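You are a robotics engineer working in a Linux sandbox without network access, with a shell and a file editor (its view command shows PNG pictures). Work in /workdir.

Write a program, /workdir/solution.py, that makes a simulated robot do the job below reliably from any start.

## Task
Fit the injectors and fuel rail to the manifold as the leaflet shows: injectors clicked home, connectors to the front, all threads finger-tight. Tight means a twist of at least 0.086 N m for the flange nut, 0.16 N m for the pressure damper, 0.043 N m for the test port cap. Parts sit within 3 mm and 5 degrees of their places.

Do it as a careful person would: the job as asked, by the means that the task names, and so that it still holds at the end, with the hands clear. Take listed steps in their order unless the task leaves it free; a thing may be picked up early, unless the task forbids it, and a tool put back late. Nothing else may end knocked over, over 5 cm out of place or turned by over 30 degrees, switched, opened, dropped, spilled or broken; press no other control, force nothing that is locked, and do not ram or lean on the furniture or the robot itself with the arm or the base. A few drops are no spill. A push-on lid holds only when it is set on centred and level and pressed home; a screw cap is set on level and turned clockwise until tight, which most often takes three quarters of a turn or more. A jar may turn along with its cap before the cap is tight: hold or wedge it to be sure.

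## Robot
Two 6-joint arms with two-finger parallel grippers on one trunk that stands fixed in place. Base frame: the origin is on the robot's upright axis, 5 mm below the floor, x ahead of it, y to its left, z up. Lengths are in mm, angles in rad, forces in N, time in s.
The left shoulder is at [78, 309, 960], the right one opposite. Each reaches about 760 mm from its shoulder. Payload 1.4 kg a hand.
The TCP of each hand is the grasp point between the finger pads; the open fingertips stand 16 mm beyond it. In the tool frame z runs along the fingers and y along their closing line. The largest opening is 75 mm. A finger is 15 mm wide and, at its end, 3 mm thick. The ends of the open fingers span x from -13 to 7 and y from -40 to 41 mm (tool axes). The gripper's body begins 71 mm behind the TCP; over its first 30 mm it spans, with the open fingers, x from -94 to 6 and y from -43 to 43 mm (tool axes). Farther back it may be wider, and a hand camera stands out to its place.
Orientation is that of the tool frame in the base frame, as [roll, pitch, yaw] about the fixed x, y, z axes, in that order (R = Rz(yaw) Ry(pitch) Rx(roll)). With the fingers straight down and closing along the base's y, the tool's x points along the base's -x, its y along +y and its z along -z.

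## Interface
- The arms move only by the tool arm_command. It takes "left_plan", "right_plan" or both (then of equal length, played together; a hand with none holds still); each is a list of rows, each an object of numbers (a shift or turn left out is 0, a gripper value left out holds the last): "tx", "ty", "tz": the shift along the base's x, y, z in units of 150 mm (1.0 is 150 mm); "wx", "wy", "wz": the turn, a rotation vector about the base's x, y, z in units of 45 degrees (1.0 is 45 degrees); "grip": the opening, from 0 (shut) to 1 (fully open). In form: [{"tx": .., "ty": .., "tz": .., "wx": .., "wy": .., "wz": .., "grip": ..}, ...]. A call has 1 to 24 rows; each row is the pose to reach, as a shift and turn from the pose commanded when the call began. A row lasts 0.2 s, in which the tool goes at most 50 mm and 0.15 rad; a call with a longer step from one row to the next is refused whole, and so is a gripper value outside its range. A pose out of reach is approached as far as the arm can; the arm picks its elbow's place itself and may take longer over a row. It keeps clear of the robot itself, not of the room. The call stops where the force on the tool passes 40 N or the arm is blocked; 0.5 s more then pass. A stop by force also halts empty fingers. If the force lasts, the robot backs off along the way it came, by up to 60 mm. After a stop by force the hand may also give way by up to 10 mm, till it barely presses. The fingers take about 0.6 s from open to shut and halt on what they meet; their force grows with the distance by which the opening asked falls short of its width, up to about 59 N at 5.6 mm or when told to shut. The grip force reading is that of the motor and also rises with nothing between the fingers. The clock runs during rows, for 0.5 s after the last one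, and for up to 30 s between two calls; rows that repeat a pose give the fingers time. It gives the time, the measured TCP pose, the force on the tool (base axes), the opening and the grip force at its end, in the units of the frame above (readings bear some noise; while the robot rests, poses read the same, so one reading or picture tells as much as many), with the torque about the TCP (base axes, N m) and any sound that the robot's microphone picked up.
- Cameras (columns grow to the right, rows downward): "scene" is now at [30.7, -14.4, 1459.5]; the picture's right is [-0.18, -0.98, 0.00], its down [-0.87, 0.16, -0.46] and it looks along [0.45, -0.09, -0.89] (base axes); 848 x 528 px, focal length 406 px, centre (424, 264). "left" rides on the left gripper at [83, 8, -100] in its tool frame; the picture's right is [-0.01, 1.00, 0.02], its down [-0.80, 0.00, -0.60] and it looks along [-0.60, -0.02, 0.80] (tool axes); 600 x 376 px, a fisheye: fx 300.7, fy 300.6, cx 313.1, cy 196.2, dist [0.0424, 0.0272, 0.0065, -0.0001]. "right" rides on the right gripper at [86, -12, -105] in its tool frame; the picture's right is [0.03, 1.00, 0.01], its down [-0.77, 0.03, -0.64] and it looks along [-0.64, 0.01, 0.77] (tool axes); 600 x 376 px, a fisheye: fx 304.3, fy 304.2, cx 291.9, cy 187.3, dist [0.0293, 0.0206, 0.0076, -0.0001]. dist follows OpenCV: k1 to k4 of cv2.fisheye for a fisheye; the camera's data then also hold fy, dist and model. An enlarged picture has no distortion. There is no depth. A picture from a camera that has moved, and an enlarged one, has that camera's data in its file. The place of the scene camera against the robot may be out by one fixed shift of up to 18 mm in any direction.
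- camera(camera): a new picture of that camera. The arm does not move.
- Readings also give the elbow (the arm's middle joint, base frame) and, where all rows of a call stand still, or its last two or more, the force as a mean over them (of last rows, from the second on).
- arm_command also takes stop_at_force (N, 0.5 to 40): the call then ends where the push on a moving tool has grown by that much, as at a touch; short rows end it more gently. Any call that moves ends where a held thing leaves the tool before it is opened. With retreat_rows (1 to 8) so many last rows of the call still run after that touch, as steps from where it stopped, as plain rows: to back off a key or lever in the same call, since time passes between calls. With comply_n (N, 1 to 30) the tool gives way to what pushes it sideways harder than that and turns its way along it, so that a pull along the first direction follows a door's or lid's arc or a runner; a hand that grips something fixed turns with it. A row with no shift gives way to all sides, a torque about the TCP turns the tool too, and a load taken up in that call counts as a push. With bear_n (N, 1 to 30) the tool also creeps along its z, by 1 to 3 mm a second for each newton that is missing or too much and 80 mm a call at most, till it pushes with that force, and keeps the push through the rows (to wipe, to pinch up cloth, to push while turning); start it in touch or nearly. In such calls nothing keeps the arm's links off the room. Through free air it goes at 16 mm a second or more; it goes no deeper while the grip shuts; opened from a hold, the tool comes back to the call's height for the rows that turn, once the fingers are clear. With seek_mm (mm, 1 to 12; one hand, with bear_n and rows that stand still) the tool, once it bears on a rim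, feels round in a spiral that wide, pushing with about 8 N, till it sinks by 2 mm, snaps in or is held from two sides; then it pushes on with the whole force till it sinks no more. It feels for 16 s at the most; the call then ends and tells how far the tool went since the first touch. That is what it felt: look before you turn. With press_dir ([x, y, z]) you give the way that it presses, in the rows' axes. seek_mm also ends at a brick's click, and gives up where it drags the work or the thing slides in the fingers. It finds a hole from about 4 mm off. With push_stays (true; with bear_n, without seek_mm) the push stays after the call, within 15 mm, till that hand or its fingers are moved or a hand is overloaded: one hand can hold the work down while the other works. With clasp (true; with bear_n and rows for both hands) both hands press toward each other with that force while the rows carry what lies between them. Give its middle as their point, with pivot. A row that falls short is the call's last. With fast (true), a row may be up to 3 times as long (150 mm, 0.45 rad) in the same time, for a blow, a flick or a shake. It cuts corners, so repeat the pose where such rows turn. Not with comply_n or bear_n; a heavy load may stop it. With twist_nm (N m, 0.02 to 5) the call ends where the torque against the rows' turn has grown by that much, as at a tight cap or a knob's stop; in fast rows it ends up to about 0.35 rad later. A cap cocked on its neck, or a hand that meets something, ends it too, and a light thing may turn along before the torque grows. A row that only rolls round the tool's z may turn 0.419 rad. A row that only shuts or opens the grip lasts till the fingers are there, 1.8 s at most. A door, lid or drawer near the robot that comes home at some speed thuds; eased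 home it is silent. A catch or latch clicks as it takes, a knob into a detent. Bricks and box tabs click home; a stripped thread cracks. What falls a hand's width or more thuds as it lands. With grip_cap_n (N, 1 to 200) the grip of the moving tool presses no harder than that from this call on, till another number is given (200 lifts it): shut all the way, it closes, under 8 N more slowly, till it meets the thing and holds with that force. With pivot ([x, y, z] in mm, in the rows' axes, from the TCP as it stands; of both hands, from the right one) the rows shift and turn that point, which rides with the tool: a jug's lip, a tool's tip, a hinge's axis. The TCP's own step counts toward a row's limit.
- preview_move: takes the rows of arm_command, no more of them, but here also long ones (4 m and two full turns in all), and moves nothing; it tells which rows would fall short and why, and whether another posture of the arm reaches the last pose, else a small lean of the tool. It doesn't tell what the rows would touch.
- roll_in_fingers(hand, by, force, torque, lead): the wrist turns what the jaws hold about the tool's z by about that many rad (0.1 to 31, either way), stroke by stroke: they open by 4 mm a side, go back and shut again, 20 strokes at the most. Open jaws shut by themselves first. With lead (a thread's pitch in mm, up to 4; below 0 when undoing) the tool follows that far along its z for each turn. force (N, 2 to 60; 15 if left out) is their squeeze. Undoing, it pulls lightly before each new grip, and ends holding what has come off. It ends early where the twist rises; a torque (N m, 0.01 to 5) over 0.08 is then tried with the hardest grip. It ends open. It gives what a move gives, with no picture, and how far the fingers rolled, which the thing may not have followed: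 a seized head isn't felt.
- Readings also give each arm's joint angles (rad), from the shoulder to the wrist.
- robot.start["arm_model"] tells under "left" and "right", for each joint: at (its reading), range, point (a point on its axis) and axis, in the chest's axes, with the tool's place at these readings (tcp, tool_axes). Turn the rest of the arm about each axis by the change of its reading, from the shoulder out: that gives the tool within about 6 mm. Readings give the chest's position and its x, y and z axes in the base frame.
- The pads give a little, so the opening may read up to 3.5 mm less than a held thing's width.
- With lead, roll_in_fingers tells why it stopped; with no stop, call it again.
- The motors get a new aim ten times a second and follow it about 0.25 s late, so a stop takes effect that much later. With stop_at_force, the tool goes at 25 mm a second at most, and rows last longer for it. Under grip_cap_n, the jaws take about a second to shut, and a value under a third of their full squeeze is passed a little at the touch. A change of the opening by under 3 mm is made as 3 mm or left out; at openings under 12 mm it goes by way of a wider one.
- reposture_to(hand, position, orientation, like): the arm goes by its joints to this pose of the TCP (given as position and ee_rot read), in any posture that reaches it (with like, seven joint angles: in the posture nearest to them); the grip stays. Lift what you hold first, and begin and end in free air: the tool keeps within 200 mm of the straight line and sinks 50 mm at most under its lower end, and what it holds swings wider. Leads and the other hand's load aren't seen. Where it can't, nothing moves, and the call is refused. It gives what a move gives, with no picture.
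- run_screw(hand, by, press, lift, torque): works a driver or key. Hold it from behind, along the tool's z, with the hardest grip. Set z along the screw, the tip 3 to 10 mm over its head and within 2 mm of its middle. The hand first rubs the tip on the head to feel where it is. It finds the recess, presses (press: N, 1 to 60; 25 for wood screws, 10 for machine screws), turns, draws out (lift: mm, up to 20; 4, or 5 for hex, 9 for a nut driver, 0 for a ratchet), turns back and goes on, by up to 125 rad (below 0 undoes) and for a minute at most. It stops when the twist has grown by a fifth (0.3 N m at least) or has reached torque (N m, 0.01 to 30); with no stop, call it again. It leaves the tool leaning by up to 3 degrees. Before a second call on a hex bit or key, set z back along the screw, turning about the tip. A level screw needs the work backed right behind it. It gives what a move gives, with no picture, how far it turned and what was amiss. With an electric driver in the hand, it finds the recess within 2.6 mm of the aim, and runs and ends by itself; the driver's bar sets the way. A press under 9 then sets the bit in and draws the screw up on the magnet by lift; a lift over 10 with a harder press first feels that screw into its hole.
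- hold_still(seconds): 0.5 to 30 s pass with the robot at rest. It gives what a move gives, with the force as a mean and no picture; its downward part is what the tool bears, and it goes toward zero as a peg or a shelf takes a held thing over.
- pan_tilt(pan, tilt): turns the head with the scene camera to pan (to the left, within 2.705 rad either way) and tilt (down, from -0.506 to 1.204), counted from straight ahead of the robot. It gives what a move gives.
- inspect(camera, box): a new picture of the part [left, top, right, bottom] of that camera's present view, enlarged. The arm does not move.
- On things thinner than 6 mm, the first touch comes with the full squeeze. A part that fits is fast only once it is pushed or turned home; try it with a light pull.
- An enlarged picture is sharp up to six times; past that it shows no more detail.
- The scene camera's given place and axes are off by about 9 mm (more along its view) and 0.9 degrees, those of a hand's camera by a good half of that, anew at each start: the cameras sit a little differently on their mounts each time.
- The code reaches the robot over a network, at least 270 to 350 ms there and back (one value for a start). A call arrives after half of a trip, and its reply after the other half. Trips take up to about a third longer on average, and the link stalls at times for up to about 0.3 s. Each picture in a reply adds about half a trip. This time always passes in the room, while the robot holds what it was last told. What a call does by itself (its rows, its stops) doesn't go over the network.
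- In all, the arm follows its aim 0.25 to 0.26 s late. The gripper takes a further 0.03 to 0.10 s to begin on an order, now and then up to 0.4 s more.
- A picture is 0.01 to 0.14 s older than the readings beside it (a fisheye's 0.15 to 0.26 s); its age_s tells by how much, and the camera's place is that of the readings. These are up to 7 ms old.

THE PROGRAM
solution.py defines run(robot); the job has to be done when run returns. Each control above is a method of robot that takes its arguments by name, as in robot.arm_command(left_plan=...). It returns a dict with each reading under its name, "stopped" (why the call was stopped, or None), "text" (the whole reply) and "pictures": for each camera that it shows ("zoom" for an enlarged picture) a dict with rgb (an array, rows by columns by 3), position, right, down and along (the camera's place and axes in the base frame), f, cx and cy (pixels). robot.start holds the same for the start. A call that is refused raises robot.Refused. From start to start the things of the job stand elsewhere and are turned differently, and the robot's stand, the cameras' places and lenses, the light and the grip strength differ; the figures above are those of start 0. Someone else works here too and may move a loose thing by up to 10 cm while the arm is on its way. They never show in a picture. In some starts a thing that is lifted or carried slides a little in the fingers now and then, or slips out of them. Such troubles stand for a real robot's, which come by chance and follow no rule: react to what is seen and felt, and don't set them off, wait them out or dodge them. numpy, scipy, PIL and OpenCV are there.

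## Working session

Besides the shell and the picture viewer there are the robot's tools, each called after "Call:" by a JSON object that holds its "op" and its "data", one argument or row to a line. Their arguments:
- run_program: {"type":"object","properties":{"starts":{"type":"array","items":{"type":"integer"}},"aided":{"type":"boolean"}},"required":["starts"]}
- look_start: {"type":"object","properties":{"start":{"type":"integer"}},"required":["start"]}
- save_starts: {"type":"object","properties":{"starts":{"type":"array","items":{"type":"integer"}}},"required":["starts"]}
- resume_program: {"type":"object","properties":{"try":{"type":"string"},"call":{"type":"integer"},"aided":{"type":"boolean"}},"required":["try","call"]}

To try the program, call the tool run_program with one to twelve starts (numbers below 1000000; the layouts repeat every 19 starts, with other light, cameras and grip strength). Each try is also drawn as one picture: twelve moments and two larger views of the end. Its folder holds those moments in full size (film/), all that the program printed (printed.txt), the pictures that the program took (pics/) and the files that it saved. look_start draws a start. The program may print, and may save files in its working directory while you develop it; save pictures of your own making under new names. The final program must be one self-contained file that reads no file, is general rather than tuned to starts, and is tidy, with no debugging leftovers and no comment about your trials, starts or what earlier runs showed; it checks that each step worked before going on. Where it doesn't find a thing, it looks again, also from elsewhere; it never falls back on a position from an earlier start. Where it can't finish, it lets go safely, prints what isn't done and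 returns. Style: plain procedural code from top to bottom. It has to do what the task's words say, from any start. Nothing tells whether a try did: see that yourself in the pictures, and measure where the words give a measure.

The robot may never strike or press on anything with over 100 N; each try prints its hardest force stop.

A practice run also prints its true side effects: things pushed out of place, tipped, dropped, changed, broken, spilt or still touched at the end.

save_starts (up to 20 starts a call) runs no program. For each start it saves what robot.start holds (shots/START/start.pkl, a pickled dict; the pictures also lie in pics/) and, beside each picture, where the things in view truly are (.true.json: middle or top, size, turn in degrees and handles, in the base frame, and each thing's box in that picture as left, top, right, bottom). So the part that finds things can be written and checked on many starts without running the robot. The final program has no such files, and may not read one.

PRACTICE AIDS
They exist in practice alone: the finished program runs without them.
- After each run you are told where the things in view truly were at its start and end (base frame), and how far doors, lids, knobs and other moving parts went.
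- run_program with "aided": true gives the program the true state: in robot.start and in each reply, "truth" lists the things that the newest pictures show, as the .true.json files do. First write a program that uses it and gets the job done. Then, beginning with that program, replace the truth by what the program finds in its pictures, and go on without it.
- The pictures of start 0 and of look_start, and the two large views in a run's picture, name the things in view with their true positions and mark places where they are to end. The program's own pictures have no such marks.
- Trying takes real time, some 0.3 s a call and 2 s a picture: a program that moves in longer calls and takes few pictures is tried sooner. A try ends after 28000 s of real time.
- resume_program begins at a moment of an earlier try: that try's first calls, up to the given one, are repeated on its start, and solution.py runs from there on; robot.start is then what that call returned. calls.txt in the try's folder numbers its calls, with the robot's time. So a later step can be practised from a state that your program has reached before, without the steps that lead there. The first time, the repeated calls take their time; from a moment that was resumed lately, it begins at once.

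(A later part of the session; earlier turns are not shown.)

```bash
cd /workdir; cat src/10_head* src/40_arm* src/50_move*
```

```text
"""Fits the seals, injectors, spacers, fuel rail, nuts, cap and damper to the manifold.

Lengths are in mm. Places are given in the bench frame: its origin is on the bench under the middle
of the row of bosses, x points to the back of the manifold, y to the left and z up.
"""
from types import SimpleNamespace

import cv2
import numpy as np
from numpy.linalg import inv, norm
from scipy.sparse import csr_matrix
from scipy.sparse.csgraph import dijkstra
from scipy.spatial import ConvexHull, KDTree
from scipy.spatial.transform import Rotation

DEG = np.pi / 180
UP = np.array([0, 0, 1.0])
SIDE = {'left': 1, 'right': -1}
W = SimpleNamespace()  # all that the program knows of the robot and the bench


class Trouble(Exception):
    """A step that did not work."""


# ---------------------------------------------------------------- frames

def unit(v):
    v = np.asarray(v, float)
    return v / (norm(v, axis=-1, keepdims=True) + 1e-12)


def about(axis, angle):
    """The turn about a coordinate axis by an angle, or by each of an array of angles."""
    i, j = (axis + 1) % 3, (axis + 2) % 3
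    R = np.zeros(np.shape(angle) + (3, 3))
    R[..., axis, axis] = 1
    R[..., i, i] = R[..., j, j] = np.cos(angle)
    R[..., j, i] = np.sin(angle)
    R[..., i, j] = -R[..., j, i]
    return R


def rx(angle):
    return about(0, angle)


def ry(angle):
    return about(1, angle)


def rz(angle):
    return about(2, angle)


def frame(p=(0, 0, 0), R=np.eye(3)):
    T = np.zeros(np.broadcast_shapes(np.shape(p)[:-1], np.shape(R)[:-2]) + (4, 4))
    T[..., :3, :3], T[..., :3, 3], T[..., 3, 3] = R, p, 1
    return T


def apply(T, P):
    """Points carried by a frame, or by each of an array of frames."""
    P = np.asarray(P, float)
    return P @ np.swapaxes(T[..., :3, :3], -1, -2) + (T[..., :3, 3] if P.ndim == 1 else T[..., None, :3, 3])


def twist(x, pivot=np.zeros(3)):
    """The motion that shifts pivot by x[:3] and turns about it by x[3:]."""
    R = Rotation.from_rotvec(x[3:]).as_matrix()
    return frame(pivot + np.asarray(x[:3]) - R @ pivot, R)


def untwist(T, pivot=np.zeros(3)):
    return np.r_[apply(T, pivot) - pivot, Rotation.from_matrix(T[:3, :3]).as_rotvec()]


def gap(A, B):
    """Shift and turn that take frame A to frame B."""
    return untwist(B @ inv(A), A[:3, 3])


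def raised(T, height):
    return frame(UP * height) @ T


def withdrawn(T, by):
    """A tool's frame, moved in the plane between its fingers, halfway between up and back along them."""
    return frame(unit(UP - T[..., :3, 2] - T[..., 2:3, 1] * T[..., :3, 1]) * by) @ T


def lean_of(T):
    return np.arccos(np.clip(T[2, 2], -1, 1)) / DEG


def wrap(angle, period=2 * np.pi):
    return (angle + period / 2) % period - period / 2


def heading(v):
    return np.arctan2(v[1], v[0])


# ---------------------------------------------------------------- the arms and their calibration

JOINT_RANGE = np.array([[-2.583, 3.019], [-1.536, 2.059], [0.035, 3.054], [-1.536, 1.536], [0.035, 3.107], [-2.059, 2.059]])
MID_JOINTS = np.array([0, 0.7, 1.2, 1.2, 1.57, 0])
FOREARM, CRANK = np.hypot(60, 245), np.arctan2(60, 245)
STIFFNESS = np.array([150e3, 350e3, 250e3, 15e3, 13e3, 10e3])  # N mm to the radian
PLAY = 0.14 * DEG  # how far the arm trails the motor of its first joint, either way

# The state that the pictures teach: the bench's pose in the base frame, the scene camera's mount, and for each arm its joints'
# offsets, slopes and sag, a drift of the tool that is forgotten as the arm moves on, its camera's and its own mount, and how far
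# it overreaches when it is stretched out.
BLOCK = {'left': slice(10, 48), 'right': slice(48, 86)}
DRIFT = np.r_[0.6, 0.6, 0.6, 0.13 * DEG, 0.13 * DEG, 0.13 * DEG]
ARM_MEAN = np.r_[np.zeros(12), np.array([0, 0.2, 1.5, 3, 3, 2]) * DEG / 1000, np.zeros(20)]
ARM_SPREAD = np.r_[np.array([0.6, 0.7, 0.7, 2.5, 2, 2]) * DEG, np.ones(6) * 0.2 * DEG, np.array([0, 0.7, 1, 2, 2, 2]) * DEG / 1000,
                   DRIFT, 5, 5, 9, np.ones(3) * 0.4 * DEG, 9, 4, 4, np.ones(3) * 0.35 * DEG, 4, 6]
STATE_SPREAD = np.r_[40, 40, 25, 5 * DEG, 7, 7, 12, np.ones(3) * 0.7 * DEG, ARM_SPREAD, ARM_SPREAD]


def shoulder(hand):
    return np.array([60, 300 * SIDE[hand], 960.0])


def forward(hand, q):
    """The tool's frame in the base frame, and the lever of the hand's weight about each joint."""
    s, q = SIDE[hand], np.transpose(q)
    links = [(rz(-s * q[0]), (0, 0, -s), (20, 0, 0)), (ry(q[1]), (0, 1, 0), (0, 0, 264)), (ry(q[2]), (0, 1, 0), (-60, 0, 245)),
             (ry(q[3]), (0, 1, 0), (0, 0, 73.6)), (rx(s * (np.pi / 2 - q[4])), (-s, 0, 0), (0, 0, 0)), (rz(-s * q[5]), (0, 0, -s), (44, 0, 166.7))]
    p, R, points, axes = shoulder(hand), np.eye(3), [], []
    for turn, axis, link in links:
        points.append(p)
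        axes.append(R @ axis)
        R = R @ turn
        p = p + R @ link
    weight = p + R @ [-30, 0, -80]
    return frame(p, R), np.stack([-np.cross(axis, weight - point)[..., 2] for axis, point in zip(axes, points)], -1)


def inverse(hand, T, straightest=0.38):
    """The joint angles for tool frames in the base frame; toward those that are too far off, the arm is stretched out."""
    s = SIDE[hand]
    x, y, z = np.moveaxis(apply(T, (-44, 0, -166.7)) - shoulder(hand), -1, 0)
    swing = np.arctan2(y, x)
    ahead, left = (np.cos(a)[..., None] * T[..., 0, :3] + np.sin(a)[..., None] * T[..., 1, :3] for a in (swing, swing + np.pi / 2))
    pitch = np.arctan2(ahead[..., 2], T[..., 2, 2]) % (2 * np.pi)
    out, up = np.hypot(x, y) - 20 - 73.6 * np.sin(pitch), z - 73.6 * np.cos(pitch)
    bend = np.clip((out ** 2 + up ** 2 - 264 ** 2 - FOREARM ** 2) / (2 * 264 * FOREARM), -1, np.cos(straightest - CRANK))
    lift = np.arctan2(out, up) - np.arctan2(FOREARM * np.sqrt(1 - bend ** 2), 264 + FOREARM * bend)
    elbow = np.arccos(bend) + CRANK
    return np.stack([-s * swing, lift, elbow, pitch - lift - elbow, np.pi / 2 + s * np.arcsin(np.clip(left[..., 2], -1, 1)),
                     -s * np.arctan2(left[..., 0], left[..., 1])], -1)


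def joints(hand):
    """The joint readings, the first of them as finely as the pose tells it."""
    q = np.delete(np.array(W.reading[hand + '_joint angles'], float), 2)
    wrist = apply(read_pose(hand), (-44, 0, -166.7)) - shoulder(hand)
    return np.r_[q[0] + wrap(-SIDE[hand] * heading(wrist) - q[0], np.pi), q[1:]]


def read_pose(hand):
    return frame(W.reading[hand + '_position'], Rotation.from_euler('xyz', W.reading[hand + '_ee_rot']).as_matrix())


def opening(hand):
    return W.reading[hand + '_gripper_width']


def push(hand):
    return np.array(W.reading[hand + '_ft_force'])


def drift_of(hand):
    return np.arange(len(W.x))[BLOCK[hand]][18:24]


def bench(x=None):
    x = W.x if x is None else x
    return frame(x[:3], rz(x[3]))


def footing(hand, x):
    """The base frame as an arm has it, in the bench frame."""
    return inv(bench(x)) @ twist(x[BLOCK[hand]][30:36], shoulder(hand))


def joint_errors(hand, q, x):
    offset, slope, sag = x[BLOCK[hand]][:18].reshape(3, 6)
    return offset + slope * (q - MID_JOINTS) + sag * forward(hand, q)[1]


def stretched(q):
    return np.clip((0.85 - q[..., 2]) / 0.35, 0, 1.1)


def overreach(hand, swing, x):
    """How much farther than it should an arm reaches with its elbow straight, and which way."""
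    return x[BLOCK[hand]][36] + x[BLOCK[hand]][37] * (swing - 0.5), rz(-SIDE[hand] * swing) @ [1, 0, 0.15]


def tool_at(hand, q, x):
    """Where the tool truly is at the joint readings q, under the state x."""
    amount, way = overreach(hand, q[..., 0], x)
    return footing(hand, x) @ frame((stretched(q) * amount)[..., None] * way) @ forward(hand, q + joint_errors(hand, q, x))[0] @ twist(x[BLOCK[hand]][18:24])


def tool(hand, x=None):
    """Where the tool truly is now; the pose reads finer than the joints do."""
    q = joints(hand)
    return tool_at(hand, q + np.eye(6)[0] * W.slack[hand], W.x if x is None else x) @ inv(forward(hand, q)[0]) @ read_pose(hand)


def rough_joints(hand, T):
    """About the joint readings for each of the poses T."""
    T = inv(footing(hand, W.x)) @ T
    amount, way = overreach(hand, inverse(hand, T)[..., 0], W.x)
    return inverse(hand, frame(np.maximum(0, -amount)[..., None] * way) @ T) - joint_errors(hand, MID_JOINTS, W.x)


def joints_for(hand, T):
    """The joint readings at which the tool is truly at T."""
    q = rough_joints(hand, T)
    for _ in range(3):
        here, *near = tool_at(hand, q + 1e-5 * np.eye(7, 6, -1), W.x)
        step = np.linalg.solve(np.array([gap(here, pose) for pose in near]).T / 1e-5, gap(here, T))
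        q = q + step / max(1, 10 * abs(step).max(), -step[2] / max(q[2] - 0.35, 1e-6))
    return q


def mount(hand, x=None):
    return W.mounts[hand] @ twist((W.x if x is None else x)[BLOCK[hand]][24:30])


def eye(camera, x=None):
    x = W.x if x is None else x
    return inv(bench(x)) @ W.head @ twist(x[4:10]) if camera == 'scene' else tool(camera, x) @ mount(camera, x)


def stated_pose(pic):
    return frame(pic['position'], Rotation.from_matrix(np.c_[pic['right'], pic['down'], pic['along']]).as_matrix())


def command(name, **arguments):
    """Calls the robot, keeps its readings and forgets as much of each tool's drift as its move calls for."""
    before = {hand: joints(hand) for hand in SIDE}
    pushed = {hand: push(hand) for hand in SIDE}
    try:
        W.reading = {**W.reading, **getattr(W.robot, name)(**arguments)}
    except W.robot.Refused as refusal:
        raise Trouble(f'the robot refused a call: {refusal}')
    for hand in SIDE:
        if W.held[hand] and 'snap' in W.reading['text']:
            W.held[hand].clicked = True
        W.slack[hand] = np.clip(W.slack[hand] - joints(hand)[0] + before[hand][0], -PLAY, PLAY)
        if hand + '_plan' in arguments or arguments.get('hand') == hand:
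            far = np.exp(-norm(joints(hand) - before[hand]) / 0.8)
            load = norm(push(hand) - pushed[hand])
            kept = 0.75 * far
            drift = drift_of(hand)
            W.x[drift] *= far
            W.P[drift] *= kept
            W.P[:, drift] *= kept
            W.P[drift, drift] += ((1 - kept ** 2) * (1 + 3 * stretched(joints(hand))) + (load / 6) ** 2) * DRIFT ** 2
    return W.reading


def snap(camera, point=None, span=0):
    """A picture, enlarged to span mm around point if one is given."""
    if point is None:
        pic = command('camera', camera=camera)['pictures'][camera]
    else:
        lens, T = W.lenses[camera], eye(camera)
        size = np.array(lens['rgb'].shape[1::-1])
        half = np.clip(lens['f'] * span / norm(point - T[:3, 3]), 60, size[1]) / 2 * np.array([size[0] / size[1] if camera == 'scene' else 1, 1])
        middle = np.clip(project({**lens, 'T': T}, point)[0], half, size - half)
        pic = command('inspect', camera=camera, box=[int(v) for v in np.r_[middle - half, middle + half]])['pictures']['zoom']
    if camera in SIDE:  # a joint may have crept since the last move
        T = stated_pose(pic) @ inv(W.mounts[camera])
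        W.reading[camera + '_position'], W.reading[camera + '_ee_rot'] = T[:3, 3], Rotation.from_matrix(T[:3, :3]).as_euler('xyz')
    return {**pic, 'T': eye(camera)}


def learn(where, shape, pic, pivot, blockers, least=0.3):
    """Updates the state from a picture of a shape; where(x) is the camera's pose in the shape's frame under the state x."""
    seen_from = where(W.x)
    steps = np.diag(STATE_SPREAD * 1e-4 + 1e-12)
    J = np.array([untwist(seen_from @ inv(where(W.x + step)), pivot) / step.sum() for step in steps]).T
    S = J @ W.P @ J.T + loose(0.1, 0.02) ** 2
    fit = search(shape, np.eye(4), [{**pic, 'T': seen_from}], np.linalg.cholesky(S), pivot, blockers)
    good = fit.quality > least and fit.count > 60 and norm(fit.x) < 7
    DEBUG('learn', fit, pivot, good)
    if good:
        gain = W.P @ J.T @ inv(S)
        for _ in range(3):
            W.x = W.x + gain @ untwist(fit.T @ where(W.x) @ inv(seen_from), pivot)
        W.P = W.P - gain @ (S - fit.spread) @ gain.T
    return good


def own_hand(hand):
    """The solids of a hand, which hide things from its camera."""
    solids = finger_shape(opening(hand) - 1)['solids'] + finger_shape(opening(hand) + 2)['solids'] + [PALM]
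    return moved({'edges': np.zeros((0, 4, 3)), 'solids': solids}, tool(hand))['solids']


# ---------------------------------------------------------------- room to move

# Upright prisms with round corners: middle x and y, half lengths of the inner rectangle, radius of the corners, top.
FIXED = np.array([(39, 0, 70, 195, 0, 8), (20, 0, 26, 160, 12, 19), (97.1, 0, 5.1, 161, 0, 70), (97.1, 0, 3, 159, 0, 72.8)]
                 + [(18.7, 245, 90, 18.3, 0, 23.5), (18.7, 245, 105, 8, 0, 5), (-106, -10, 20, 83, 0, 5)] + [(-106, y, 19, 7, 0, 40) for y in (-71, 51)]
                 + [(x, y, 0, 0, 6.5, z + 6) for x, y, z in BOLTS]
                 + [row for y in BOSSES for row in [(0, y, 0, 0, 15, BOSS_TOP), (68, y, 24, 0, 18, 67), (45, y, 0, 0, 18, 55)]]
                 + [row for x, y in STUDS for row in [(x, y, 0, 0, 10.5, POST_TOP), (x, y, 0, 0, 4, STUD_TOP)]])
# Upright posts that cover a part: a point of the part, a radius, and how far the top is over that point.
POSTS = {kind: [(0, 0, height / 2, radius, height / 2)] for kind, (radius, height) in SIZES.items()}
POSTS['injector'] = [(0, 0, 8, 8, 5), (0, 0, 26, 10.6, 10.6), (0, 0, 42, 10.6, 10.6), (0, 0, 56, 7, 7), (0, 0, 66, 7, 7), (18, 0, 45, 9, 8)]
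POSTS['rail'] = ([(0, y, 24.5, 12, 10) for y in range(-150, 151, 12)] + [(x, y, 31, 13, 3) for x in (22, 38) for y in (-88, 88)]
                 + [(0, -136, 40, 7, 6.5), (0, 130, 40, 4, 6), (0, 168, 24.5, 8, 8), (0, 182, 24.5, 7, 5)])


def obstacles(without=(), also=()):
    rows = []
    for part in W.parts + list(also):
        if part.T is not None and not any(part is other for other in without):
            for *point, radius, over in POSTS[part.kind]:
                x, y, z = apply(part.T, point)
                if part.T[2, 2] < 0.9 and part.kind != 'injector':
                    radius, over = np.hypot(radius, over), radius
                rows.append((x, y, 0, 0, radius, z + over))
    return np.r_[FIXED, np.reshape(rows, (-1, 6))]


def hand_points(width):
    """Points on a hand, in the tool's frame, each with the room that it is to be given."""
    points = []
    for z in [16, 12, 8, 3, -3, -10, -18, -26, -34, -42, -50, -58, -66]:
        back, outer = np.interp(z, [-50, -42, -30, -12, 16], [-93, -65, -46, -30, -5]), np.interp(z, [-55, -12, 16], [24, 6.6, 2])
        for x in np.linspace(back, 7, 3 + int((16 - z) / 9)):
            points += [(x, s * (width / 2 + y), z, max(0, 5 - z) / 15) for s in (-1, 1) for y in (0, outer)]
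    points += [(x, y, -73, 6) for x in np.linspace(-92, 4, 8) for y in np.linspace(-1, 1, 7) * max(41, width / 2 + 22)]
    points += [(x, y, -88, 8) for x in (-90, -44, 2) for y in (-39, 0, 39)] + [(-86, 0, -104, 22)]
    points += [(-44, 0, z, 34) for z in range(-105, -190, -20)]
    points += [(x, 0, -122, 11) for x in range(-10, 75, 12)] + [(84, y, -122, 19) for y in (-11, 11)]
    return np.array(points)


# Balls that cover the motors at the wrist, in the frame of the link that bears them.
WRIST = np.array([(x, y, z, 25) for x in (-78, -52) for y in (-14, 14) for z in (-14, 14)]
                 + [(x, y, z, 27) for x in (-14, 14) for y in (-22, 22) for z in (-90, -58, -20)], float)


def wrist_frame(hand, T):
    """The frame of the wrist's link for each of the tool's frames T."""
    middle = apply(T, (-44, 0, -166.7))
    swing = heading((middle - apply(inv(bench()), shoulder(hand))).T).T
    return frame(middle, rz(swing) @ ry(np.arctan2(np.cos(swing) * T[..., 0, 2] + np.sin(swing) * T[..., 1, 2], T[..., 2, 2])))


def clearance(points, T, things):
    """How much more room than they need the points have, up to 20 mm, when carried by each of the frames T."""
    P = apply(T, points[:, :3]).astype(np.float32)
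    x, y, z = np.moveaxis(apply(bench().astype(np.float32), P), -1, 0).reshape(3, -1)
    trunk = np.maximum(np.maximum(x - 184, z - 905), abs(y) - 470)
    x, y, z = np.moveaxis(apply(inv(W.leaflet).astype(np.float32), P), -1, 0).reshape(3, -1)
    leaflet = np.maximum(np.maximum(0.5 * z - 0.87 * x, z - 262), abs(y) - 210) - 5
    x, y, z = np.moveaxis(P, -1, 0).reshape(3, -1)
    room = np.minimum(z, np.minimum(trunk, leaflet))
    reach = np.resize(points[:, 3].astype(np.float32) + 20, len(x))
    for mx, my, hx, hy, radius, top in things if len(x) else []:
        if abs(np.clip(mx, x.min(), x.max()) - mx) < hx + radius + 60 and abs(np.clip(my, y.min(), y.max()) - my) < hy + radius + 60:
            i = np.flatnonzero((abs(x - np.float32(mx)) - reach < hx + radius) & (abs(y - np.float32(my)) - reach < hy + radius))
            dx, dy, above = abs(x[i] - mx) - hx, abs(y[i] - my) - hy, z[i] - top
            aside = np.where((dx > 0) & (dy > 0), np.hypot(dx, dy), np.maximum(dx, dy)) - radius
            room[i] = np.minimum(room[i], np.where((aside > 0) & (above > 0), np.hypot(aside, above), np.maximum(aside, above)))
    return np.minimum((room.reshape(P.shape[:-1]) - points[:, 3]).min(-1), 20)


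def room_for(hand, points, T, things):
    return np.minimum(clearance(points, T, things), clearance(WRIST, wrist_frame(hand, T), things))


def strain(hand, T):
    """How awkward each of the poses T is for an arm: 0 is easy, infinite is out of reach."""
    q = rough_joints(hand, T)
    spare = np.minimum(q - JOINT_RANGE[:, 0], JOINT_RANGE[:, 1] - q) - [0.1, 0.1, 0.45, 0.06, 0.3, 0.06]
    cost = (np.maximum(0, 1 - spare / 0.4) ** 2).sum(-1) + 0.3 * (q[..., 4] - np.pi / 2) ** 2
    return np.where(np.all(spare > 0, axis=-1), cost, np.inf)


# ---------------------------------------------------------------- moving

DOWN = np.diag([-1.0, 1, -1])
PAD = np.array([2.5, 0, 12])  # the point between the fingertips that a part is held at
LIFTS = np.r_[-120:-10:20, -8, 0, 8, 20:110:20, 130:290:30]


def row(step, width=None):
    values = dict(zip(['tx', 'ty', 'tz', 'wx', 'wy', 'wz'], map(float, np.r_[step[:3] / 150, step[3:] / (np.pi / 4)])))
    return values if width is None else {**values, 'grip': float(np.clip(width / 75, 0, 1))}


def fell_short():
    return 'out of reach' in W.reading['text']


def follow(hand, path, aim=None, **options):
    """Takes a hand through a list of joint readings, from where it is or from the aim that it has. Tells whether nothing stopped it."""
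    poses = [read_pose(hand) if aim is None else forward(hand, aim)[0]] + [forward(hand, q)[0] for q in path]
    for k in range(0, len(path), 24):
        rows = [row(gap(poses[k], T)) for T in poses[k + 1:k + 25]]
        if command('arm_command', **{hand + '_plan': rows}, **options)['stopped']:
            return False
        if fell_short():
            break
    return True


def glide(hand, T, within=2.0):
    """Takes a hand straight to T, and goes after what it falls short by. Tells whether it got there."""
    most = max(norm(push(hand)) + 8, 16)
    for attempt in range(4):
        q, short = joints_for(hand, T), gap(tool(hand), T)
        if attempt and max(norm(short[:3]), 100 * norm(short[3:]) - 1) < within + 0.15 * attempt:
            break
        swing = q[0] - W.slack[hand] - joints(hand)[0]
        q[0] += np.sign(swing) * PLAY if abs(swing) > PLAY / 3 else -W.slack[hand]
        step = gap(read_pose(hand), forward(hand, q)[0])
        rows = int(np.clip(np.ceil(max(norm(step[:3]) / 15, norm(step[3:]) / 0.12)), 1, 24))
        stopped = command('arm_command', **{hand + '_plan': [row(step * k / rows) for k in range(1, rows + 1)]})['stopped']
        DEBUG('glide', hand, T)
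        if stopped or norm(push(hand)) > most:
            return False
    return norm(gap(tool(hand), T)[:3]) < within + 3


def carried_points(hand, width):
    points, part = hand_points(width), W.held[hand]
    if part:
        corners = apply(part.in_hand, SHAPES[part.kind]['edges'][::9, 0])
        posts = np.array(POSTS[part.kind])
        points = np.r_[points, np.c_[corners, np.zeros(len(corners))], np.c_[apply(part.in_hand, posts[:, :3]), posts[:, 3:].min(1)]]
    return points


def rows_apart(A, B):
    """How many rows it takes from each of the frames A to those in B."""
    turn = np.arccos(np.clip(((A * B)[:, :3, :3].sum((1, 2)) - 1) / 2, -1, 1))
    return np.maximum(norm((A - B)[:, :3, 3], axis=1) / 42, turn / 0.135) + 1e-6


def ways_between(hand, q0, q1):
    """Joint readings that swing a tool round its shoulder from q0 to q1, by stage and by how much it is lifted."""
    share = (1 - np.cos(np.linspace(0, np.pi, 8 + int(14 * norm((q1 - q0) * (2, 2, 1, 1, 1, 1)))))) / 2
    T = forward(hand, q0 + share[:, None] * (q1 - q0))[0]
    x, y, z = (T[[0, -1], :3, 3] - shoulder(hand)).T
    out, swing, up = (a + share * (b - a) for a, b in (np.hypot(x, y), np.arctan2(y, x), z))
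    T[:, :3, 3] = shoulder(hand) + np.c_[out * np.cos(swing), out * np.sin(swing), up]
    low, high = np.min([q0, q1, JOINT_RANGE[:, 0] + 0.1], axis=0), np.max([q0, q1, JOINT_RANGE[:, 1] - 0.1], axis=0)
    return np.clip(inverse(hand, raised(T[:, None], LIFTS[:, None]), min(0.65, q0[2], q1[2])), low, high)


def route(hand, q0, q1, points):
    """Joint readings, a row apart, that take the points on a hand from q0 to q1: slowly near things, and low with a part in the hand."""
    things, Q, carrying = obstacles(), ways_between(hand, q0, q1), W.held[hand] is not None
    a, b = KDTree(np.indices(Q.shape[:2]).reshape(2, -1).T).query_pairs(1.5, output_type='ndarray').T
    Q = Q.reshape(-1, 6)
    first, last = ends = list(LIFTS).index(0) + np.array([0, len(Q) - len(LIFTS)])
    Q[ends] = q0, q1
    T = tool_at(hand, Q, W.x)
    room = room_for(hand, points, T, things)
    cost = 1 + ((20 - room) / 4) ** 2 + 100 * np.maximum(0, -room) + carrying * np.maximum(0, T[:, 2, 3]) / 15
    graph = csr_matrix((rows_apart(T[a], T[b]) * (cost[a] + cost[b]), (a, b)), shape=(len(Q), len(Q)))
    for _ in range(30):
        before, path = dijkstra(graph, False, first, True)[1], [last]
        while path[0] != first:
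            path.insert(0, before[path[0]])
        q = np.concatenate([np.linspace(Q[i], Q[j], 4, endpoint=False) for i, j in zip(path, path[1:])] + [[q1]])
        poses = tool_at(hand, q, W.x)
        spare = room_for(hand, points, poses, things)
        needed = np.minimum(5, np.min(room[ends] - 1.5 + norm(poses[:, None, :3, 3] - T[ends, :3, 3], axis=2) / 20, axis=1))
        if np.all(spare >= needed):
            rows = np.r_[0, np.cumsum(rows_apart(poses[:-1], poses[1:]) / np.clip(spare[1:] / 18, 0.35, 0.6 if carrying else 1))]
            return np.transpose([np.interp(np.linspace(0, rows[-1], int(rows[-1]) + 2)[1:], rows, joint) for joint in q.T])
        for k in np.unique(np.flatnonzero(spare < needed) // 4):
            graph[min(path[k:k + 2]), max(path[k:k + 2])] += 1e4
    raise Trouble('no free way for the arm')


def swing_to(hand, q, width=None):
    if width is not None and opening(hand) > width + 3:
        set_jaws(hand, width)
    for _ in range(3):
        if not follow(hand, route(hand, joints(hand), q, carried_points(hand, opening(hand)))):
            raise Trouble('the arm was stopped on its way')
        if not fell_short():
            break
    if width is not None and abs(opening(hand) - width) > 2:
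        set_jaws(hand, width)


def park(hand):
    """Folds an arm away, out to its side."""
    q = inverse(hand, frame((130, 550 * SIDE[hand], 1030), rz(1.3 * SIDE[hand]) @ DOWN))
    if norm(joints(hand) - q) > 0.1:
        swing_to(hand, q)


def travel(hand, goal, width=None):
    """Takes a hand to the frame or joint readings goal, with the other arm out of the way."""
    park('left' if hand == 'right' else 'right')
    swing_to(hand, goal if goal.ndim == 1 else joints_for(hand, goal), width)


def set_jaws(hand, width, force=200):
    return command('arm_command', **{hand + '_plan': [row(np.zeros(6), width)]}, grip_cap_n=force)
```

```bash
cd /workdir; cat src/60_see* src/65_find*
```

```text
# ---------------------------------------------------------------- looking

MIDDLE = np.array([40, 0, 40.0])  # of the manifold
LANDMARKS = np.array([(x, y, 55.0) for x in (0, 90) for y in BOSSES])
SPIN = {'seal': 0.01, 'spacer': 0.01, 'cap': 0.01, 'nut': 20, 'damper': 20, 'injector': 3, 'rail': 1}  # doubt of a turn about the axis


def placed(parts):
    return [moved(SHAPES[part.kind], part.T) for part in parts if part.T is not None]


def middle_of(part, T=None):
    return apply(part.T if T is None else T, (0, 0, SIZES[part.kind][1] / 2))


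def grounded(kind, T):
    """The poses T of a part, each taken up or down till the part rests on the bench."""
    return raised(T, -(T[..., 2, :3] @ SHAPES[kind]['edges'][:, 0].T).min(-1, keepdims=True) - T[..., 2, 3:])


def on_bench(part):
    return part.T[2, 3] < grounded(part.kind, part.T)[2, 3] + 3 and (part.kind != 'injector' or lean_of(part.T) > 45)


def scenery(at=np.inf):
    """The solids of all that stands on the bench, but for a part that has its middle at the given point."""
    others = [part for part in W.parts if part.T is not None and norm(middle_of(part) - at) > 6]
    return sum([shape['solids'] for shape in [MANIFOLD, moved(LEAFLET, W.leaflet)] + placed(others)], [])


def blockers(hand, without=None):
    """All that hides things from a hand's camera, but for the manifold and the part without."""
    solids = own_hand(hand) + sum([shape['solids'] for shape in placed(part for part in W.parts if part is not without)], [])
    if W.held[hand] and W.held[hand] is not without:
        solids += moved(SHAPES[W.held[hand].kind], tool(hand) @ W.held[hand].in_hand)['solids']
    return solids


def take_bearings(hand, pivot):
    """Learns from a picture of the manifold where the hand is."""
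    pic, drift, kept = snap(hand), drift_of(hand), W.P.copy()
    for doubt in (0, 5):
        W.P[drift, drift] += (doubt * DRIFT) ** 2
        if learn(lambda x: eye(hand, x), MANIFOLD, pic, pivot, blockers(hand), 0.38):
            return True
    W.P = kept
    return False


def view_poses(hand, target, farthest, floor):
    """Random poses that a hand can take, clear of all things and of the height floor, with its camera toward target."""
    azimuth, lean, tilt, right, down, distance = W.random.uniform((-np.pi, -0.7, -0.5, -0.5, -0.4, 130), (np.pi, 0.7, 0.9, 0.5, 0.05, farthest), (2500, 6)).T
    R = rz(azimuth) @ rx(lean) @ ry(-tilt) @ DOWN
    sight = apply(mount(hand), unit(np.c_[right, down, np.ones(len(R))]) * distance[:, None])
    T = frame(target - np.einsum('nij,nj->ni', R, sight), R)
    T = T[strain(hand, T) < 1.5]
    return T[room_for(hand, carried_points(hand, 75), T, np.r_[obstacles(), [(200, 0, 400, 700, 0, floor)]]) > 12]


def shares_seen(hand, T, P, solids, wide):
    """For each of the poses T, the share of the points that a hand's camera sees, out to so wide a view."""
    carried = apply(inv(T), P).reshape(-1, 3)
    x, y, z = apply(inv(mount(hand)), carried).T
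    part = W.held[hand]
    own = join(finger_shape(opening(hand)), moved(SHAPES[part.kind], part.in_hand)) if part else finger_shape(75)
    seen = (abs(x) < wide * z) & (abs(y) < 0.58 * z) & ~hidden(carried, mount(hand)[:3, 3], own['solids'] + [PALM])
    seen[seen] = ~hidden(np.tile(P, (len(T), 1))[seen], np.repeat((T @ mount(hand))[:, :3, 3], len(P), 0)[seen], solids)
    return seen.reshape(len(T), len(P)).mean(1)


def face(P, hands=None):
    """Takes a hand to where its camera sees the points well, and the manifold too. Tells which hand, if any can."""
    options = []
    for hand in hands or [hand for hand in SIDE if W.held[hand]] or W.hands:
        T = view_poses(hand, P.mean(0), 400, 80 if missing('injector') else 40)
        if len(T):
            sight = (T @ mount(hand))[:, :3, 3] - P.mean(0)
            share = shares_seen(hand, T, P[::1 + len(P) // 25], scenery(at=P.mean(0)), 0.7)
            worth = 3 * share + shares_seen(hand, T, LANDMARKS, [], 1.2) + unit(sight)[:, 2] - norm(sight, axis=1) / 300 - 0.3 * strain(hand, T)
            options += [(worth.max(), hand, T[worth.argmax()])] * int(share.max() > 0.15)
    if not options:
        return None
    _, hand, T = max(options, key=lambda option: option[0])
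    travel(hand, T, None if W.held[hand] else 75)
    take_bearings(hand, P.mean(0))
    return hand


def calibrate(hand):
    """Learns how the camera sits from its own fingers, and the joints' errors from views of the manifold. Tells whether it could."""
    T = np.concatenate([view_poses(hand, MIDDLE + (0, y, 0), 560, 110) for y in (-120, 0, 120)])
    T = T[shares_seen(hand, T, LANDMARKS, [], 1) > 0.6]
    if len(T) < 10:
        return False
    distance = norm((T @ mount(hand))[:, :3, 3] - MIDDLE, axis=1)
    views = rough_joints(hand, T[distance < max(340, np.percentile(distance, 30))])
    for width in (20, 45, 75):
        set_jaws(hand, width)
        learn(lambda x: mount(hand, x), finger_shape(opening(hand)), snap(hand, tool(hand)[:3, 3], 60 + width), np.zeros(3), [PALM])
    bent, straight = views[views[:, 2] >= min(0.85, np.median(views[:, 2]))], views[views[:, 2] < 0.62]
    chosen = [bent[norm(bent - np.median(bent, axis=0), axis=1).argmin()]]
    for _ in range(4):
        chosen.append(bent[np.min([norm(bent - q, axis=1) for q in chosen], axis=0).argmax()])
    if len(straight):
        chosen += [straight[straight[:, 0].argmin()], straight[straight[:, 0].argmax()]]
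    good = 0
    for q in chosen:
        travel(hand, q)
        good += take_bearings(hand, MIDDLE)
    return good >= 3


def close_up(hand, part, T):
    return snap(hand) if part.kind == 'rail' else snap(hand, middle_of(part, T), 50 + SIZES[part.kind][1])


def locate(hand, part, mm, lean, spin=1.0, least=0.35):
    """Fits a part that rests somewhere, within so many mm and degrees of its last place. Tells whether it is there."""
    spread = loose(mm, 0) + loose(0, (lean, lean, spin * SPIN[part.kind]), part.T[:3, :3])
    pic = close_up(hand, part, part.T)
    T, solids = grounded(part.kind, part.T) if part.kind in LOW and on_bench(part) else part.T, blockers(hand, part) + MANIFOLD['solids']
    fit = fit_kind(part.kind, T, pic, spread, middle_of(part), solids) if spin == 1 else search(SHAPES[part.kind], T, [pic], spread, middle_of(part), solids)
    DEBUG('locate', fit, part, pic)
    if fit.quality > least and fit.count > 25:
        part.T = fit.T
        return True
    return False


def held_pose(hand):
    return tool(hand) @ W.held[hand].in_hand


def locate_in_hand(hand):
    """Fits the part that a hand holds, which may have slid from where it was gripped. Tells whether it was made out."""
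    part, T = W.held[hand], tool(hand)
    shape, pic, solids = SHAPES[part.kind], close_up(hand, part, held_pose(hand)), blockers(hand, part) + MANIFOLD['solids']
    if part.kind == 'seal':  # it squashes in the grip
        across = part.gripped[1, :3]
        shape = moved(shape, frame(R=np.eye(3) - np.outer(across, across) * (1 - min(1, (opening(hand) + 0.3) / 21.9))))
    sight = unit(PAD - mount(hand)[:3, 3])
    shallow = np.eye(6)
    shallow[:3, :3] -= 0.85 * np.outer(sight, sight) * (part.kind in LOW)  # the size of a small part does not tell how far off it is

    def within(mm, degrees):
        spread = np.kron(np.eye(2), T[:3, :3]) @ shallow @ loose((mm, 0.4, mm), (0.7, degrees, 0.7))
        spin = np.r_[0, 0, 0, held_pose(hand)[:3, 2]] * min(SPIN[part.kind], 2.5 * mm) * DEG
        return search(shape, T @ part.gripped, [pic], np.linalg.cholesky(spread @ spread.T + np.outer(spin, spin)), apply(T, PAD), solids)

    fits = near, slid = within(1, 2), within(4, 10)
    fit = slid if slid.quality > near.quality + 0.06 else near
    if fit is slid and fit.quality > 0.3:
        part.gripped = inv(T) @ fit.T
    turn = plug_turn(fit.T, pic, solids) if part.kind == 'injector' else 0
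    if abs(turn) > 4 * DEG:
        part.gripped = inv(T) @ fit.T @ frame(R=rz(turn))
        fit = within(1, 2)
    DEBUG('held', fit, part, pic, shape, fits)
    if fit.quality > 0.3 and fit.count > 25:
        part.in_hand = inv(T) @ fit.T
        return True
    return False


# ---------------------------------------------------------------- finding things

# The colour of each kind and its spread: red less green, blue less green and brightness, as logarithms.
OPPONENTS = np.array([[1, -1, 0], [0, -1, 1], [1 / 3, 1 / 3, 1 / 3]])
COLOURS = {'injector': ((0.52, -0.52, 4.2), (0.13, 0.2, 0.3)), 'damper': ((0.19, -0.82, 4.5), (0.1, 0.2, 0.35)),
           'cap': ((-0.3, 0.37, 4.25), (0.2, 0.13, 0.4)), 'spacer': ((0.35, -0.32, 3.9), (0.1, 0.12, 0.28)),
           'seal': ((0.03, -0.08, 3.7), (0.08, 0.08, 0.2)), 'nut': ((0.04, -0.1, 4.4), (0.08, 0.08, 0.35))}
BENCH_EDGE = -201
PLAN = np.stack(np.meshgrid(np.arange(BENCH_EDGE + 6, 330, 3.0), np.arange(-591, 592, 3.0), [0.0], indexing='ij'), -1)[:, :, 0]


def grid_of_frames(xs, ys, yaws):
    x, y, yaw = (v.ravel() for v in np.meshgrid(xs, ys, yaws))
    return frame(np.c_[x, y, 0 * x], rz(yaw))


def means_under(pic, image, frames, points):
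    """The mean of an image under the points, for each of the frames that carry them."""
    u, v = np.clip(project(pic, apply(frames, points).reshape(-1, 3)).round(), 0, np.array(image.shape[::-1]) - 1).astype(int).T
    return image[v, u].reshape(len(frames), -1).mean(1)


def plate_guesses(pic):
    """The likeliest poses of the manifold, from its blue plate, in a picture whose pose is given in the base frame."""
    red, blue, _ = np.moveaxis(tones(pic) @ OPPONENTS.T, -1, 0)
    blueness = cv2.GaussianBlur(np.clip(4 * (blue - red - 0.1), 0, 1), (0, 0), 2.5)
    frames = raised(grid_of_frames(np.arange(200, 700, 12), np.arange(-480, 481, 16), np.arange(-64, 65, 4) * DEG), W.x[2])
    rim = [(-24, y, 7) for y in range(-180, 181, 40)] + [(x, y, 7) for x in (0, 35, 70) for y in (-184, 184)] + [(72, y, 7) for y in (-88, 0, 88)]
    around = [(-60, y, 0) for y in (-150, 0, 150)] + [(x, y, 0) for x in (-24, 70) for y in (-225, 225)] + [(15, y, 18) for y in (-110, 0, 110)]
    frames = frames[np.argsort(means_under(pic, blueness, frames, around) - means_under(pic, blueness, frames, rim))]
    for _ in range(3):
        yield frames[0]
        frames = frames[norm(frames[:, :3, 3] - frames[0, :3, 3], axis=1) > 40]


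def find_manifold():
    """Finds the bench frame with the scene camera, which turns about if it has to."""
    for pan in (None, -0.6, 0.6):
        if pan is not None:
            command('pan_tilt', pan=pan, tilt=1.0)
        W.lenses['scene'] = snap('scene')
        W.head = stated_pose(W.lenses['scene'])
        for guess in plate_guesses({**W.lenses['scene'], 'T': W.head}):
            W.x[:4] = *guess[:3, 3], heading(guess[:3, 0])
            if learn(lambda x: eye('scene', x), MANIFOLD, snap('scene', np.array([10, 30, 30.0]), 340), MIDDLE, arm_solids(), 0.4):
                return
    raise Trouble('the manifold is not to be seen')


def find_leaflet(pic):
    """The pose of the leaflet, from its white margin against the bench."""
    white = tones(pic).min(2)
    sheet = frame(UP * 4, ry(-np.pi / 3))
    T = frame((240, 0, 0))
    for x, y, yaw, insets in ((8, 14, 2.5, (5, 13)), (1.5, 2, 0.5, (3, 7))):
        frames = T @ grid_of_frames(np.arange(-14, 15) * x, np.arange(-16, 17) * y, np.arange(-9, 10) * yaw * DEG)
        margin, beyond = ([p for d in np.multiply(insets, side) for p in [(d, y, 0) for y in np.linspace(-190, 190, 8)]
                           + [(x, s * (210 - d), 0) for x in (20, 60, 100, 140) for s in (-1, 1)]] for side in (1, -1))
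        T = frames[np.argmax(means_under(pic, white, frames @ sheet, margin) - means_under(pic, white, frames @ sheet, beyond))]
    return T


def arm_solids():
    """Rough solids around both arms."""
    cube = np.array([(x, y, z) for x in (-1, 1) for y in (-1, 1) for z in (-1, 1)]) * 50
    solids = []
    for hand in SIDE:
        chain = [shoulder(hand) - UP * 60, shoulder(hand), W.reading[hand + '_elbow'], *apply(read_pose(hand), [(-44, 0, -220), (-20, 0, -30)])]
        solids += [hull(apply(inv(bench()), np.r_[a + cube, b + cube])) for a, b in zip(chain, chain[1:])]
    return solids


def body_points(kind, T):
    radius, height = SIZES[kind]
    a = np.arange(40) * 2.4
    return apply(T, np.c_[0.7 * radius * np.cos(a), 0.7 * radius * np.sin(a), np.linspace(0.15, 0.95, 40) * height])


def rests(kind, fallen, propped):
    """The ways that a part can stand, lie if it may have fallen, and lean if it may be propped: its axes, and the spread of its turns about them."""
    lean, spin = (4, 16) if kind == 'injector' else (0.3, SPIN[kind])
    lean, slant = (12, 12) if propped else (lean, 7)
    ways = [(rz(yaw * DEG), (lean, lean, spin)) for yaw in {'injector': range(0, 360, 60), 'nut': (0, 30)}.get(kind, [0])]
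    if fallen or kind == 'injector':
        tilts = (40, 75, 105, 140) if propped else {'nut': [106], 'damper': [76, 101]}.get(kind, [90])
        rolls = (83, 150, 210, 277) if kind == 'injector' else [30]
        ways += [(rz(k * np.pi / 6) @ ry(tilt * DEG) @ rz(roll * DEG), (slant, slant, spin)) for k in range(12) for tilt in tilts for roll in rolls]
        ways += [(rx(np.pi), (lean, lean, spin))] * (kind in THREADS)
    return ways


def peaks(P, score, least):
    """The points of a grid at which a score peaks, the best first."""
    high = (score >= cv2.dilate(score, np.ones((11, 11)))) & (score > least)
    return P[high][np.argsort(-score[high])][:5]


def spots(kind, pic, solids):
    """Points over the bench where a picture has a kind's colour and edges that run all ways."""
    radius, height = SIZES[kind]
    P = PLAN + UP * min(0.8 * height, 30)
    uv = project(pic, P.reshape(-1, 3)).reshape(*P.shape[:2], 2)
    seen = shows(pic, P.reshape(-1, 3), solids).reshape(P.shape[:2])
    like = np.exp(-0.5 * (((lookup(tones(pic), uv) @ OPPONENTS.T - COLOURS[kind][0]) / COLOURS[kind][1]) ** 2).sum(-1))
    edges = lookup(cv2.GaussianBlur(np.maximum(np.dstack(edge_maps(pic, 1)[::2]) - 0.02, 0), (0, 0), 3), uv)
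    near = cv2.GaussianBlur(np.dstack([seen, like, edges]) * seen[..., None], (0, 0), radius / 4)
    return peaks(P, np.sqrt(near[..., 1] * near[..., 2:].min(-1) / (near[..., 0] + 0.05)), 0.045)


def overview():
    """A picture of the manifold and all around it, with both arms out of the way."""
    for hand in SIDE:
        park(hand)
    return snap('scene', np.array([-20, 0, 20.0]), 460)


def changes(pic, level):
    """How much an overview differs from the one before this step, at the points of the plan, raised to a level."""
    P = PLAN.reshape(-1, 3) + UP * level
    now, before = (lookup(tones(view), project({**view, 'T': pic['T']}, P).reshape(*PLAN.shape[:2], 2)) for view in (pic, W.before))
    seen = shows(pic, P, arm_solids(), 8).reshape(PLAN.shape[:2])
    return seen * np.clip(norm(now - before - np.median((now - before)[seen], axis=0), axis=2) - 0.2, 0, 1)


def changed_spots(kind, pic):
    """Points on the bench, or on what stands there, where an overview has changed as if a part of a kind lay there."""
    least, most = sorted(np.multiply(SIZES[kind], (1, 0.5)))
    changed, eye = changes(pic, least), pic['T'][:3, 3]
    for spot in peaks(PLAN + UP * least, np.sqrt(cv2.GaussianBlur(changed, (0, 0), 0.8)) * cv2.GaussianBlur(changed, (0, 0), most / 5), 0.008):
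        line = spot + np.outer(np.arange(0, 200, 1.5), unit(eye - spot))
        yield line[np.argmax(~hidden(line + unit(eye - spot) * least, eye, scenery()) & vacant(line, 0.8 * least))]


def changed_bars(pic):
    """The middles and yaws of those bars, as long as the rail, along which an overview has changed the most; by the manifold at several heights."""
    changed, yaws = np.sqrt(changes(pic, 25)), np.arange(-90, 90, 2) * DEG
    offsets = np.stack(np.meshgrid(*[np.arange(-210, 211, 3)] * 2, [0], indexing='ij'), -1)[:, :, 0]
    scores = []
    for yaw in yaws:
        across, along, _ = np.moveaxis(abs(offsets @ rz(yaw)), -1, 0)
        scores.append(cv2.filter2D(changed, -1, np.exp(-(across / 12) ** 2) * (1.0 * (along < 165) - 0.5 * (along < 210))))
    bars = peaks(np.dstack([PLAN + UP * 25, yaws[np.argmax(scores, axis=0)]]), np.max(scores, axis=0), -1)[:3]
    return [bar + np.r_[nearer * unit(pic['T'][:3, 3] - bar[:3]), 0] for bar in bars for nearer in ((0, 60, 90, 120) if bar[0] > 0 and abs(bar[1]) < 250 else [0])]


def fit_rail(pic, bars, solids):
    """The best fit of the rail along one of some bars. Its fittings, more than its long edges, tell which way round and up it lies."""
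    def fitted(T, tries):
        middle, axes = apply(T, UP * 24.5), rz(heading(T[:3, 1]) - np.pi / 2)
        whole = search(SHAPES['rail'], T, [pic], loose((6, 12, 8), (2.5, 10, 1.5), axes) / tries ** 0.3, middle, solids, tries)
        fit = search(FITTINGS, whole.T, [pic], loose((0.7, 12, 0.7), (0.2, 3, 0.2), axes), middle, solids, tries)
        fit.quality = 0.7 * fit.quality + 0.3 * whole.quality
        return fit

    turns = (rz(np.array([0, np.pi]))[:, None] @ ry(np.arange(12) * np.pi / 6)).reshape(-1, 3, 3)
    fits = [fitted(frame(middle - R @ UP * 24.5, R), 1) for *middle, yaw in bars for R in rz(yaw) @ turns]
    return max((fitted(fit.T, 3) for fit in sorted(fits, key=merit)[-4:]), key=merit)


def merit(fit):
    return fit.quality * fit.count ** 0.3


def identify(kind, pic, spot, solids, fallen):
    """The best fit of a part of a kind in line with a spot, with its score and the share of the part that is in view."""
    shape, (radius, height), eye = SHAPES[kind], SIZES[kind], pic['T'][:3, 3]
    propped, solids = fallen and not vacant(spot, max(radius, height / 2)), in_line(solids, eye, spot, radius + height)
    fits = []
    for R, turns in rests(kind, fallen, propped):
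        middle = R @ UP * 0.58 * height
        level = middle[2] - (shape['edges'][:, 0] @ R[2]).min()
        point = spot + (eye - spot) * (max(level, propped * spot[2]) - spot[2]) / (eye[2] - spot[2])
        prior = loose((radius / 2, radius / 2, 3 if propped else 0.7), 0) + loose(0, turns, R)
        fits.append((search(shape, frame(point - middle, R), [pic], prior, point, solids, 1), prior, point))
    fits.sort(key=lambda entry: -merit(entry[0]))
    fit = max((search(shape, fit.T, [pic], prior * 0.7, point, solids, 2) for fit, prior, point in fits[:3]), key=merit)
    P = body_points(kind, fit.T)
    seen = shows(pic, P, solids)
    fit.kind, fit.share, fit.score, fit.middle = kind, seen.mean(), 0, P.mean(0)
    coloured = P[16:26][seen[16:26]] if kind == 'injector' else P[seen]
    bolt = kind == 'nut' and norm(RACK_BOLTS - fit.middle[:2], axis=1).min() < 12
    if len(coloured) and fit.count > 15 and vacant(fit.middle, 1.5) and not bolt:
        colour = OPPONENTS @ np.median(lookup(tones(pic), project(pic, coloured)[None])[0], axis=0)
        fit.score = fit.quality - 0.01 * (((colour - COLOURS[kind][0]) / COLOURS[kind][1]) ** 2).sum()
    DEBUG('identify', fit, pic)
    return fit


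def vacant(P, margin=4):
    """Whether a point, or each of many, is over the bench with so much room around it."""
    return (P[..., 0] > BENCH_EDGE) & np.all([(P @ planes[:, :3].T + planes[:, 3]).max(-1) > margin for planes, _, _ in scenery() + STAND], axis=0)


def missing(kind=None):
    return [part for part in W.parts if part.T is None and kind in (None, part.kind) and all(part is not held for held in W.held.values())]


def search_holders(pic, own):
    """Places the missing parts that stand in the rack or on the rail's stand; own are the robot's solids, which hide things."""
    for kind, place in [('rail', RAIL_STAND)] + [('injector', (x, y, 5)) for x, y in RACK_HOLES]:
        if missing(kind) and all(part.T is None or norm(part.T[:3, 3] - place) > 10 for part in W.parts):
            fit = fit_kind(kind, frame(place), pic, loose((2, 2, 0.7), (1, 1, SPIN[kind])), place + UP * 12, own + scenery(), 2)
            if fit.quality > 0.42 and fit.count > 100:
                missing(kind)[0].T = fit.T


def search_picture(pic, own, fallen):
    """Places the missing parts that a picture plainly shows, and gives the fits that need a closer look."""
    leads = []
    for kind in COLOURS:
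        for spot in spots(kind, pic, own + scenery()) if missing(kind) else []:
            if missing(kind) and vacant(spot):
                fit = identify(kind, pic, spot, own + scenery(), fallen)
                if fit.score > 0.46 and fit.share > 0.7 and fit.T[2, 2] > 0.99 and kind != 'injector':
                    missing(kind)[0].T = fit.T
                elif fit.score > 0.34:
                    leads.append(fit)
    return leads


def next_patch(cells, near):
    """The cells to look at next: a picture's worth, from the one closest to the point near."""
    first = cells[norm(cells - near, axis=1).argmin()]
    middle = cells[norm(cells - first, axis=1) < 190].mean(0)
    return first, cells[norm(cells - middle, axis=1) < max(140, norm(first - middle) + 1)]


def look_closely(part, T, fallen):
    """Has a close look at where a missing part may be, and places it if it is there."""
    hand, middle = face(body_points(part.kind, T)), body_points(part.kind, T).mean(0)
    if hand and part.kind == 'rail':
        fit = fit_rail(snap(hand), [(*apply(T, UP * 24.5), heading(T[:3, 1]) - np.pi / 2)], own_hand(hand) + scenery())
        part.T = fit.T if fit.quality > 0.41 and fit.count > 50 else None
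    elif hand:
        fit = identify(part.kind, snap(hand, middle, 70 + SIZES[part.kind][1]), middle, blockers(hand) + scenery(), fallen)
        part.T = fit.T if fit.score > (0.36 if part.kind == 'injector' or not fallen else 0.43) and fit.share > 0.4 else None


def search_changes(part):
    """Looks for a lost part wherever the bench has changed since this step began."""
    pic = overview()
    if part.kind == 'rail':
        leads = [fit_rail(pic, changed_bars(pic), arm_solids() + scenery()).T] * 2
    else:
        leads = [frame(spot - UP * SIZES[part.kind][1] / 2) for spot in changed_spots(part.kind, pic)]
    for T in leads:
        if part.T is None:
            look_closely(part, T, True)


def survey(near, fallen=False):
    """Looks for the missing parts, from near a point outward: with the scene camera, then with the hands' where that does not see."""
    for hand in SIDE:
        park(hand)
    for point in ((-100, 20, 30), (20, 245, 40)):
        if missing('rail') or missing('injector'):
            search_holders(snap('scene', np.array(point), 260), arm_solids())
    cells = PLAN[3::8, ::8].reshape(-1, 3) + UP * 8
    reached = np.min([norm((apply(bench(), cells) - shoulder(hand))[:, :2], axis=1) for hand in SIDE], axis=0) < 750
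    cells = cells[reached & (clearance(np.zeros((1, 4)), frame(cells), FIXED) > 6)]
    in_view = shows({**W.lenses['scene'], 'T': eye('scene')}, cells, arm_solids() + scenery(), 12)
    leads = []
    for by_hand, cells in ((False, cells[in_view]), (True, cells[~in_view]), (True, cells[in_view])):
        for _ in range(16):
            while by_hand and leads:
                lead = leads.pop(np.argmax([lead.score for lead in leads]))
                if missing(lead.kind) and vacant(lead.middle):
                    look_closely(missing(lead.kind)[0], lead.T, fallen)
            if not missing() or not len(cells):
                break
            first, patch = next_patch(cells, near)
            camera = face(patch) if by_hand else 'scene'
            cells = cells[norm(cells - first, axis=1) > 40]
            if camera:
                pic, own = snap(camera, patch.mean(0), 300), own_hand(camera) if by_hand else arm_solids()
                leads += search_picture(pic, own, fallen)
                cells = cells[~shows(pic, cells, own + scenery(), 20)]
```

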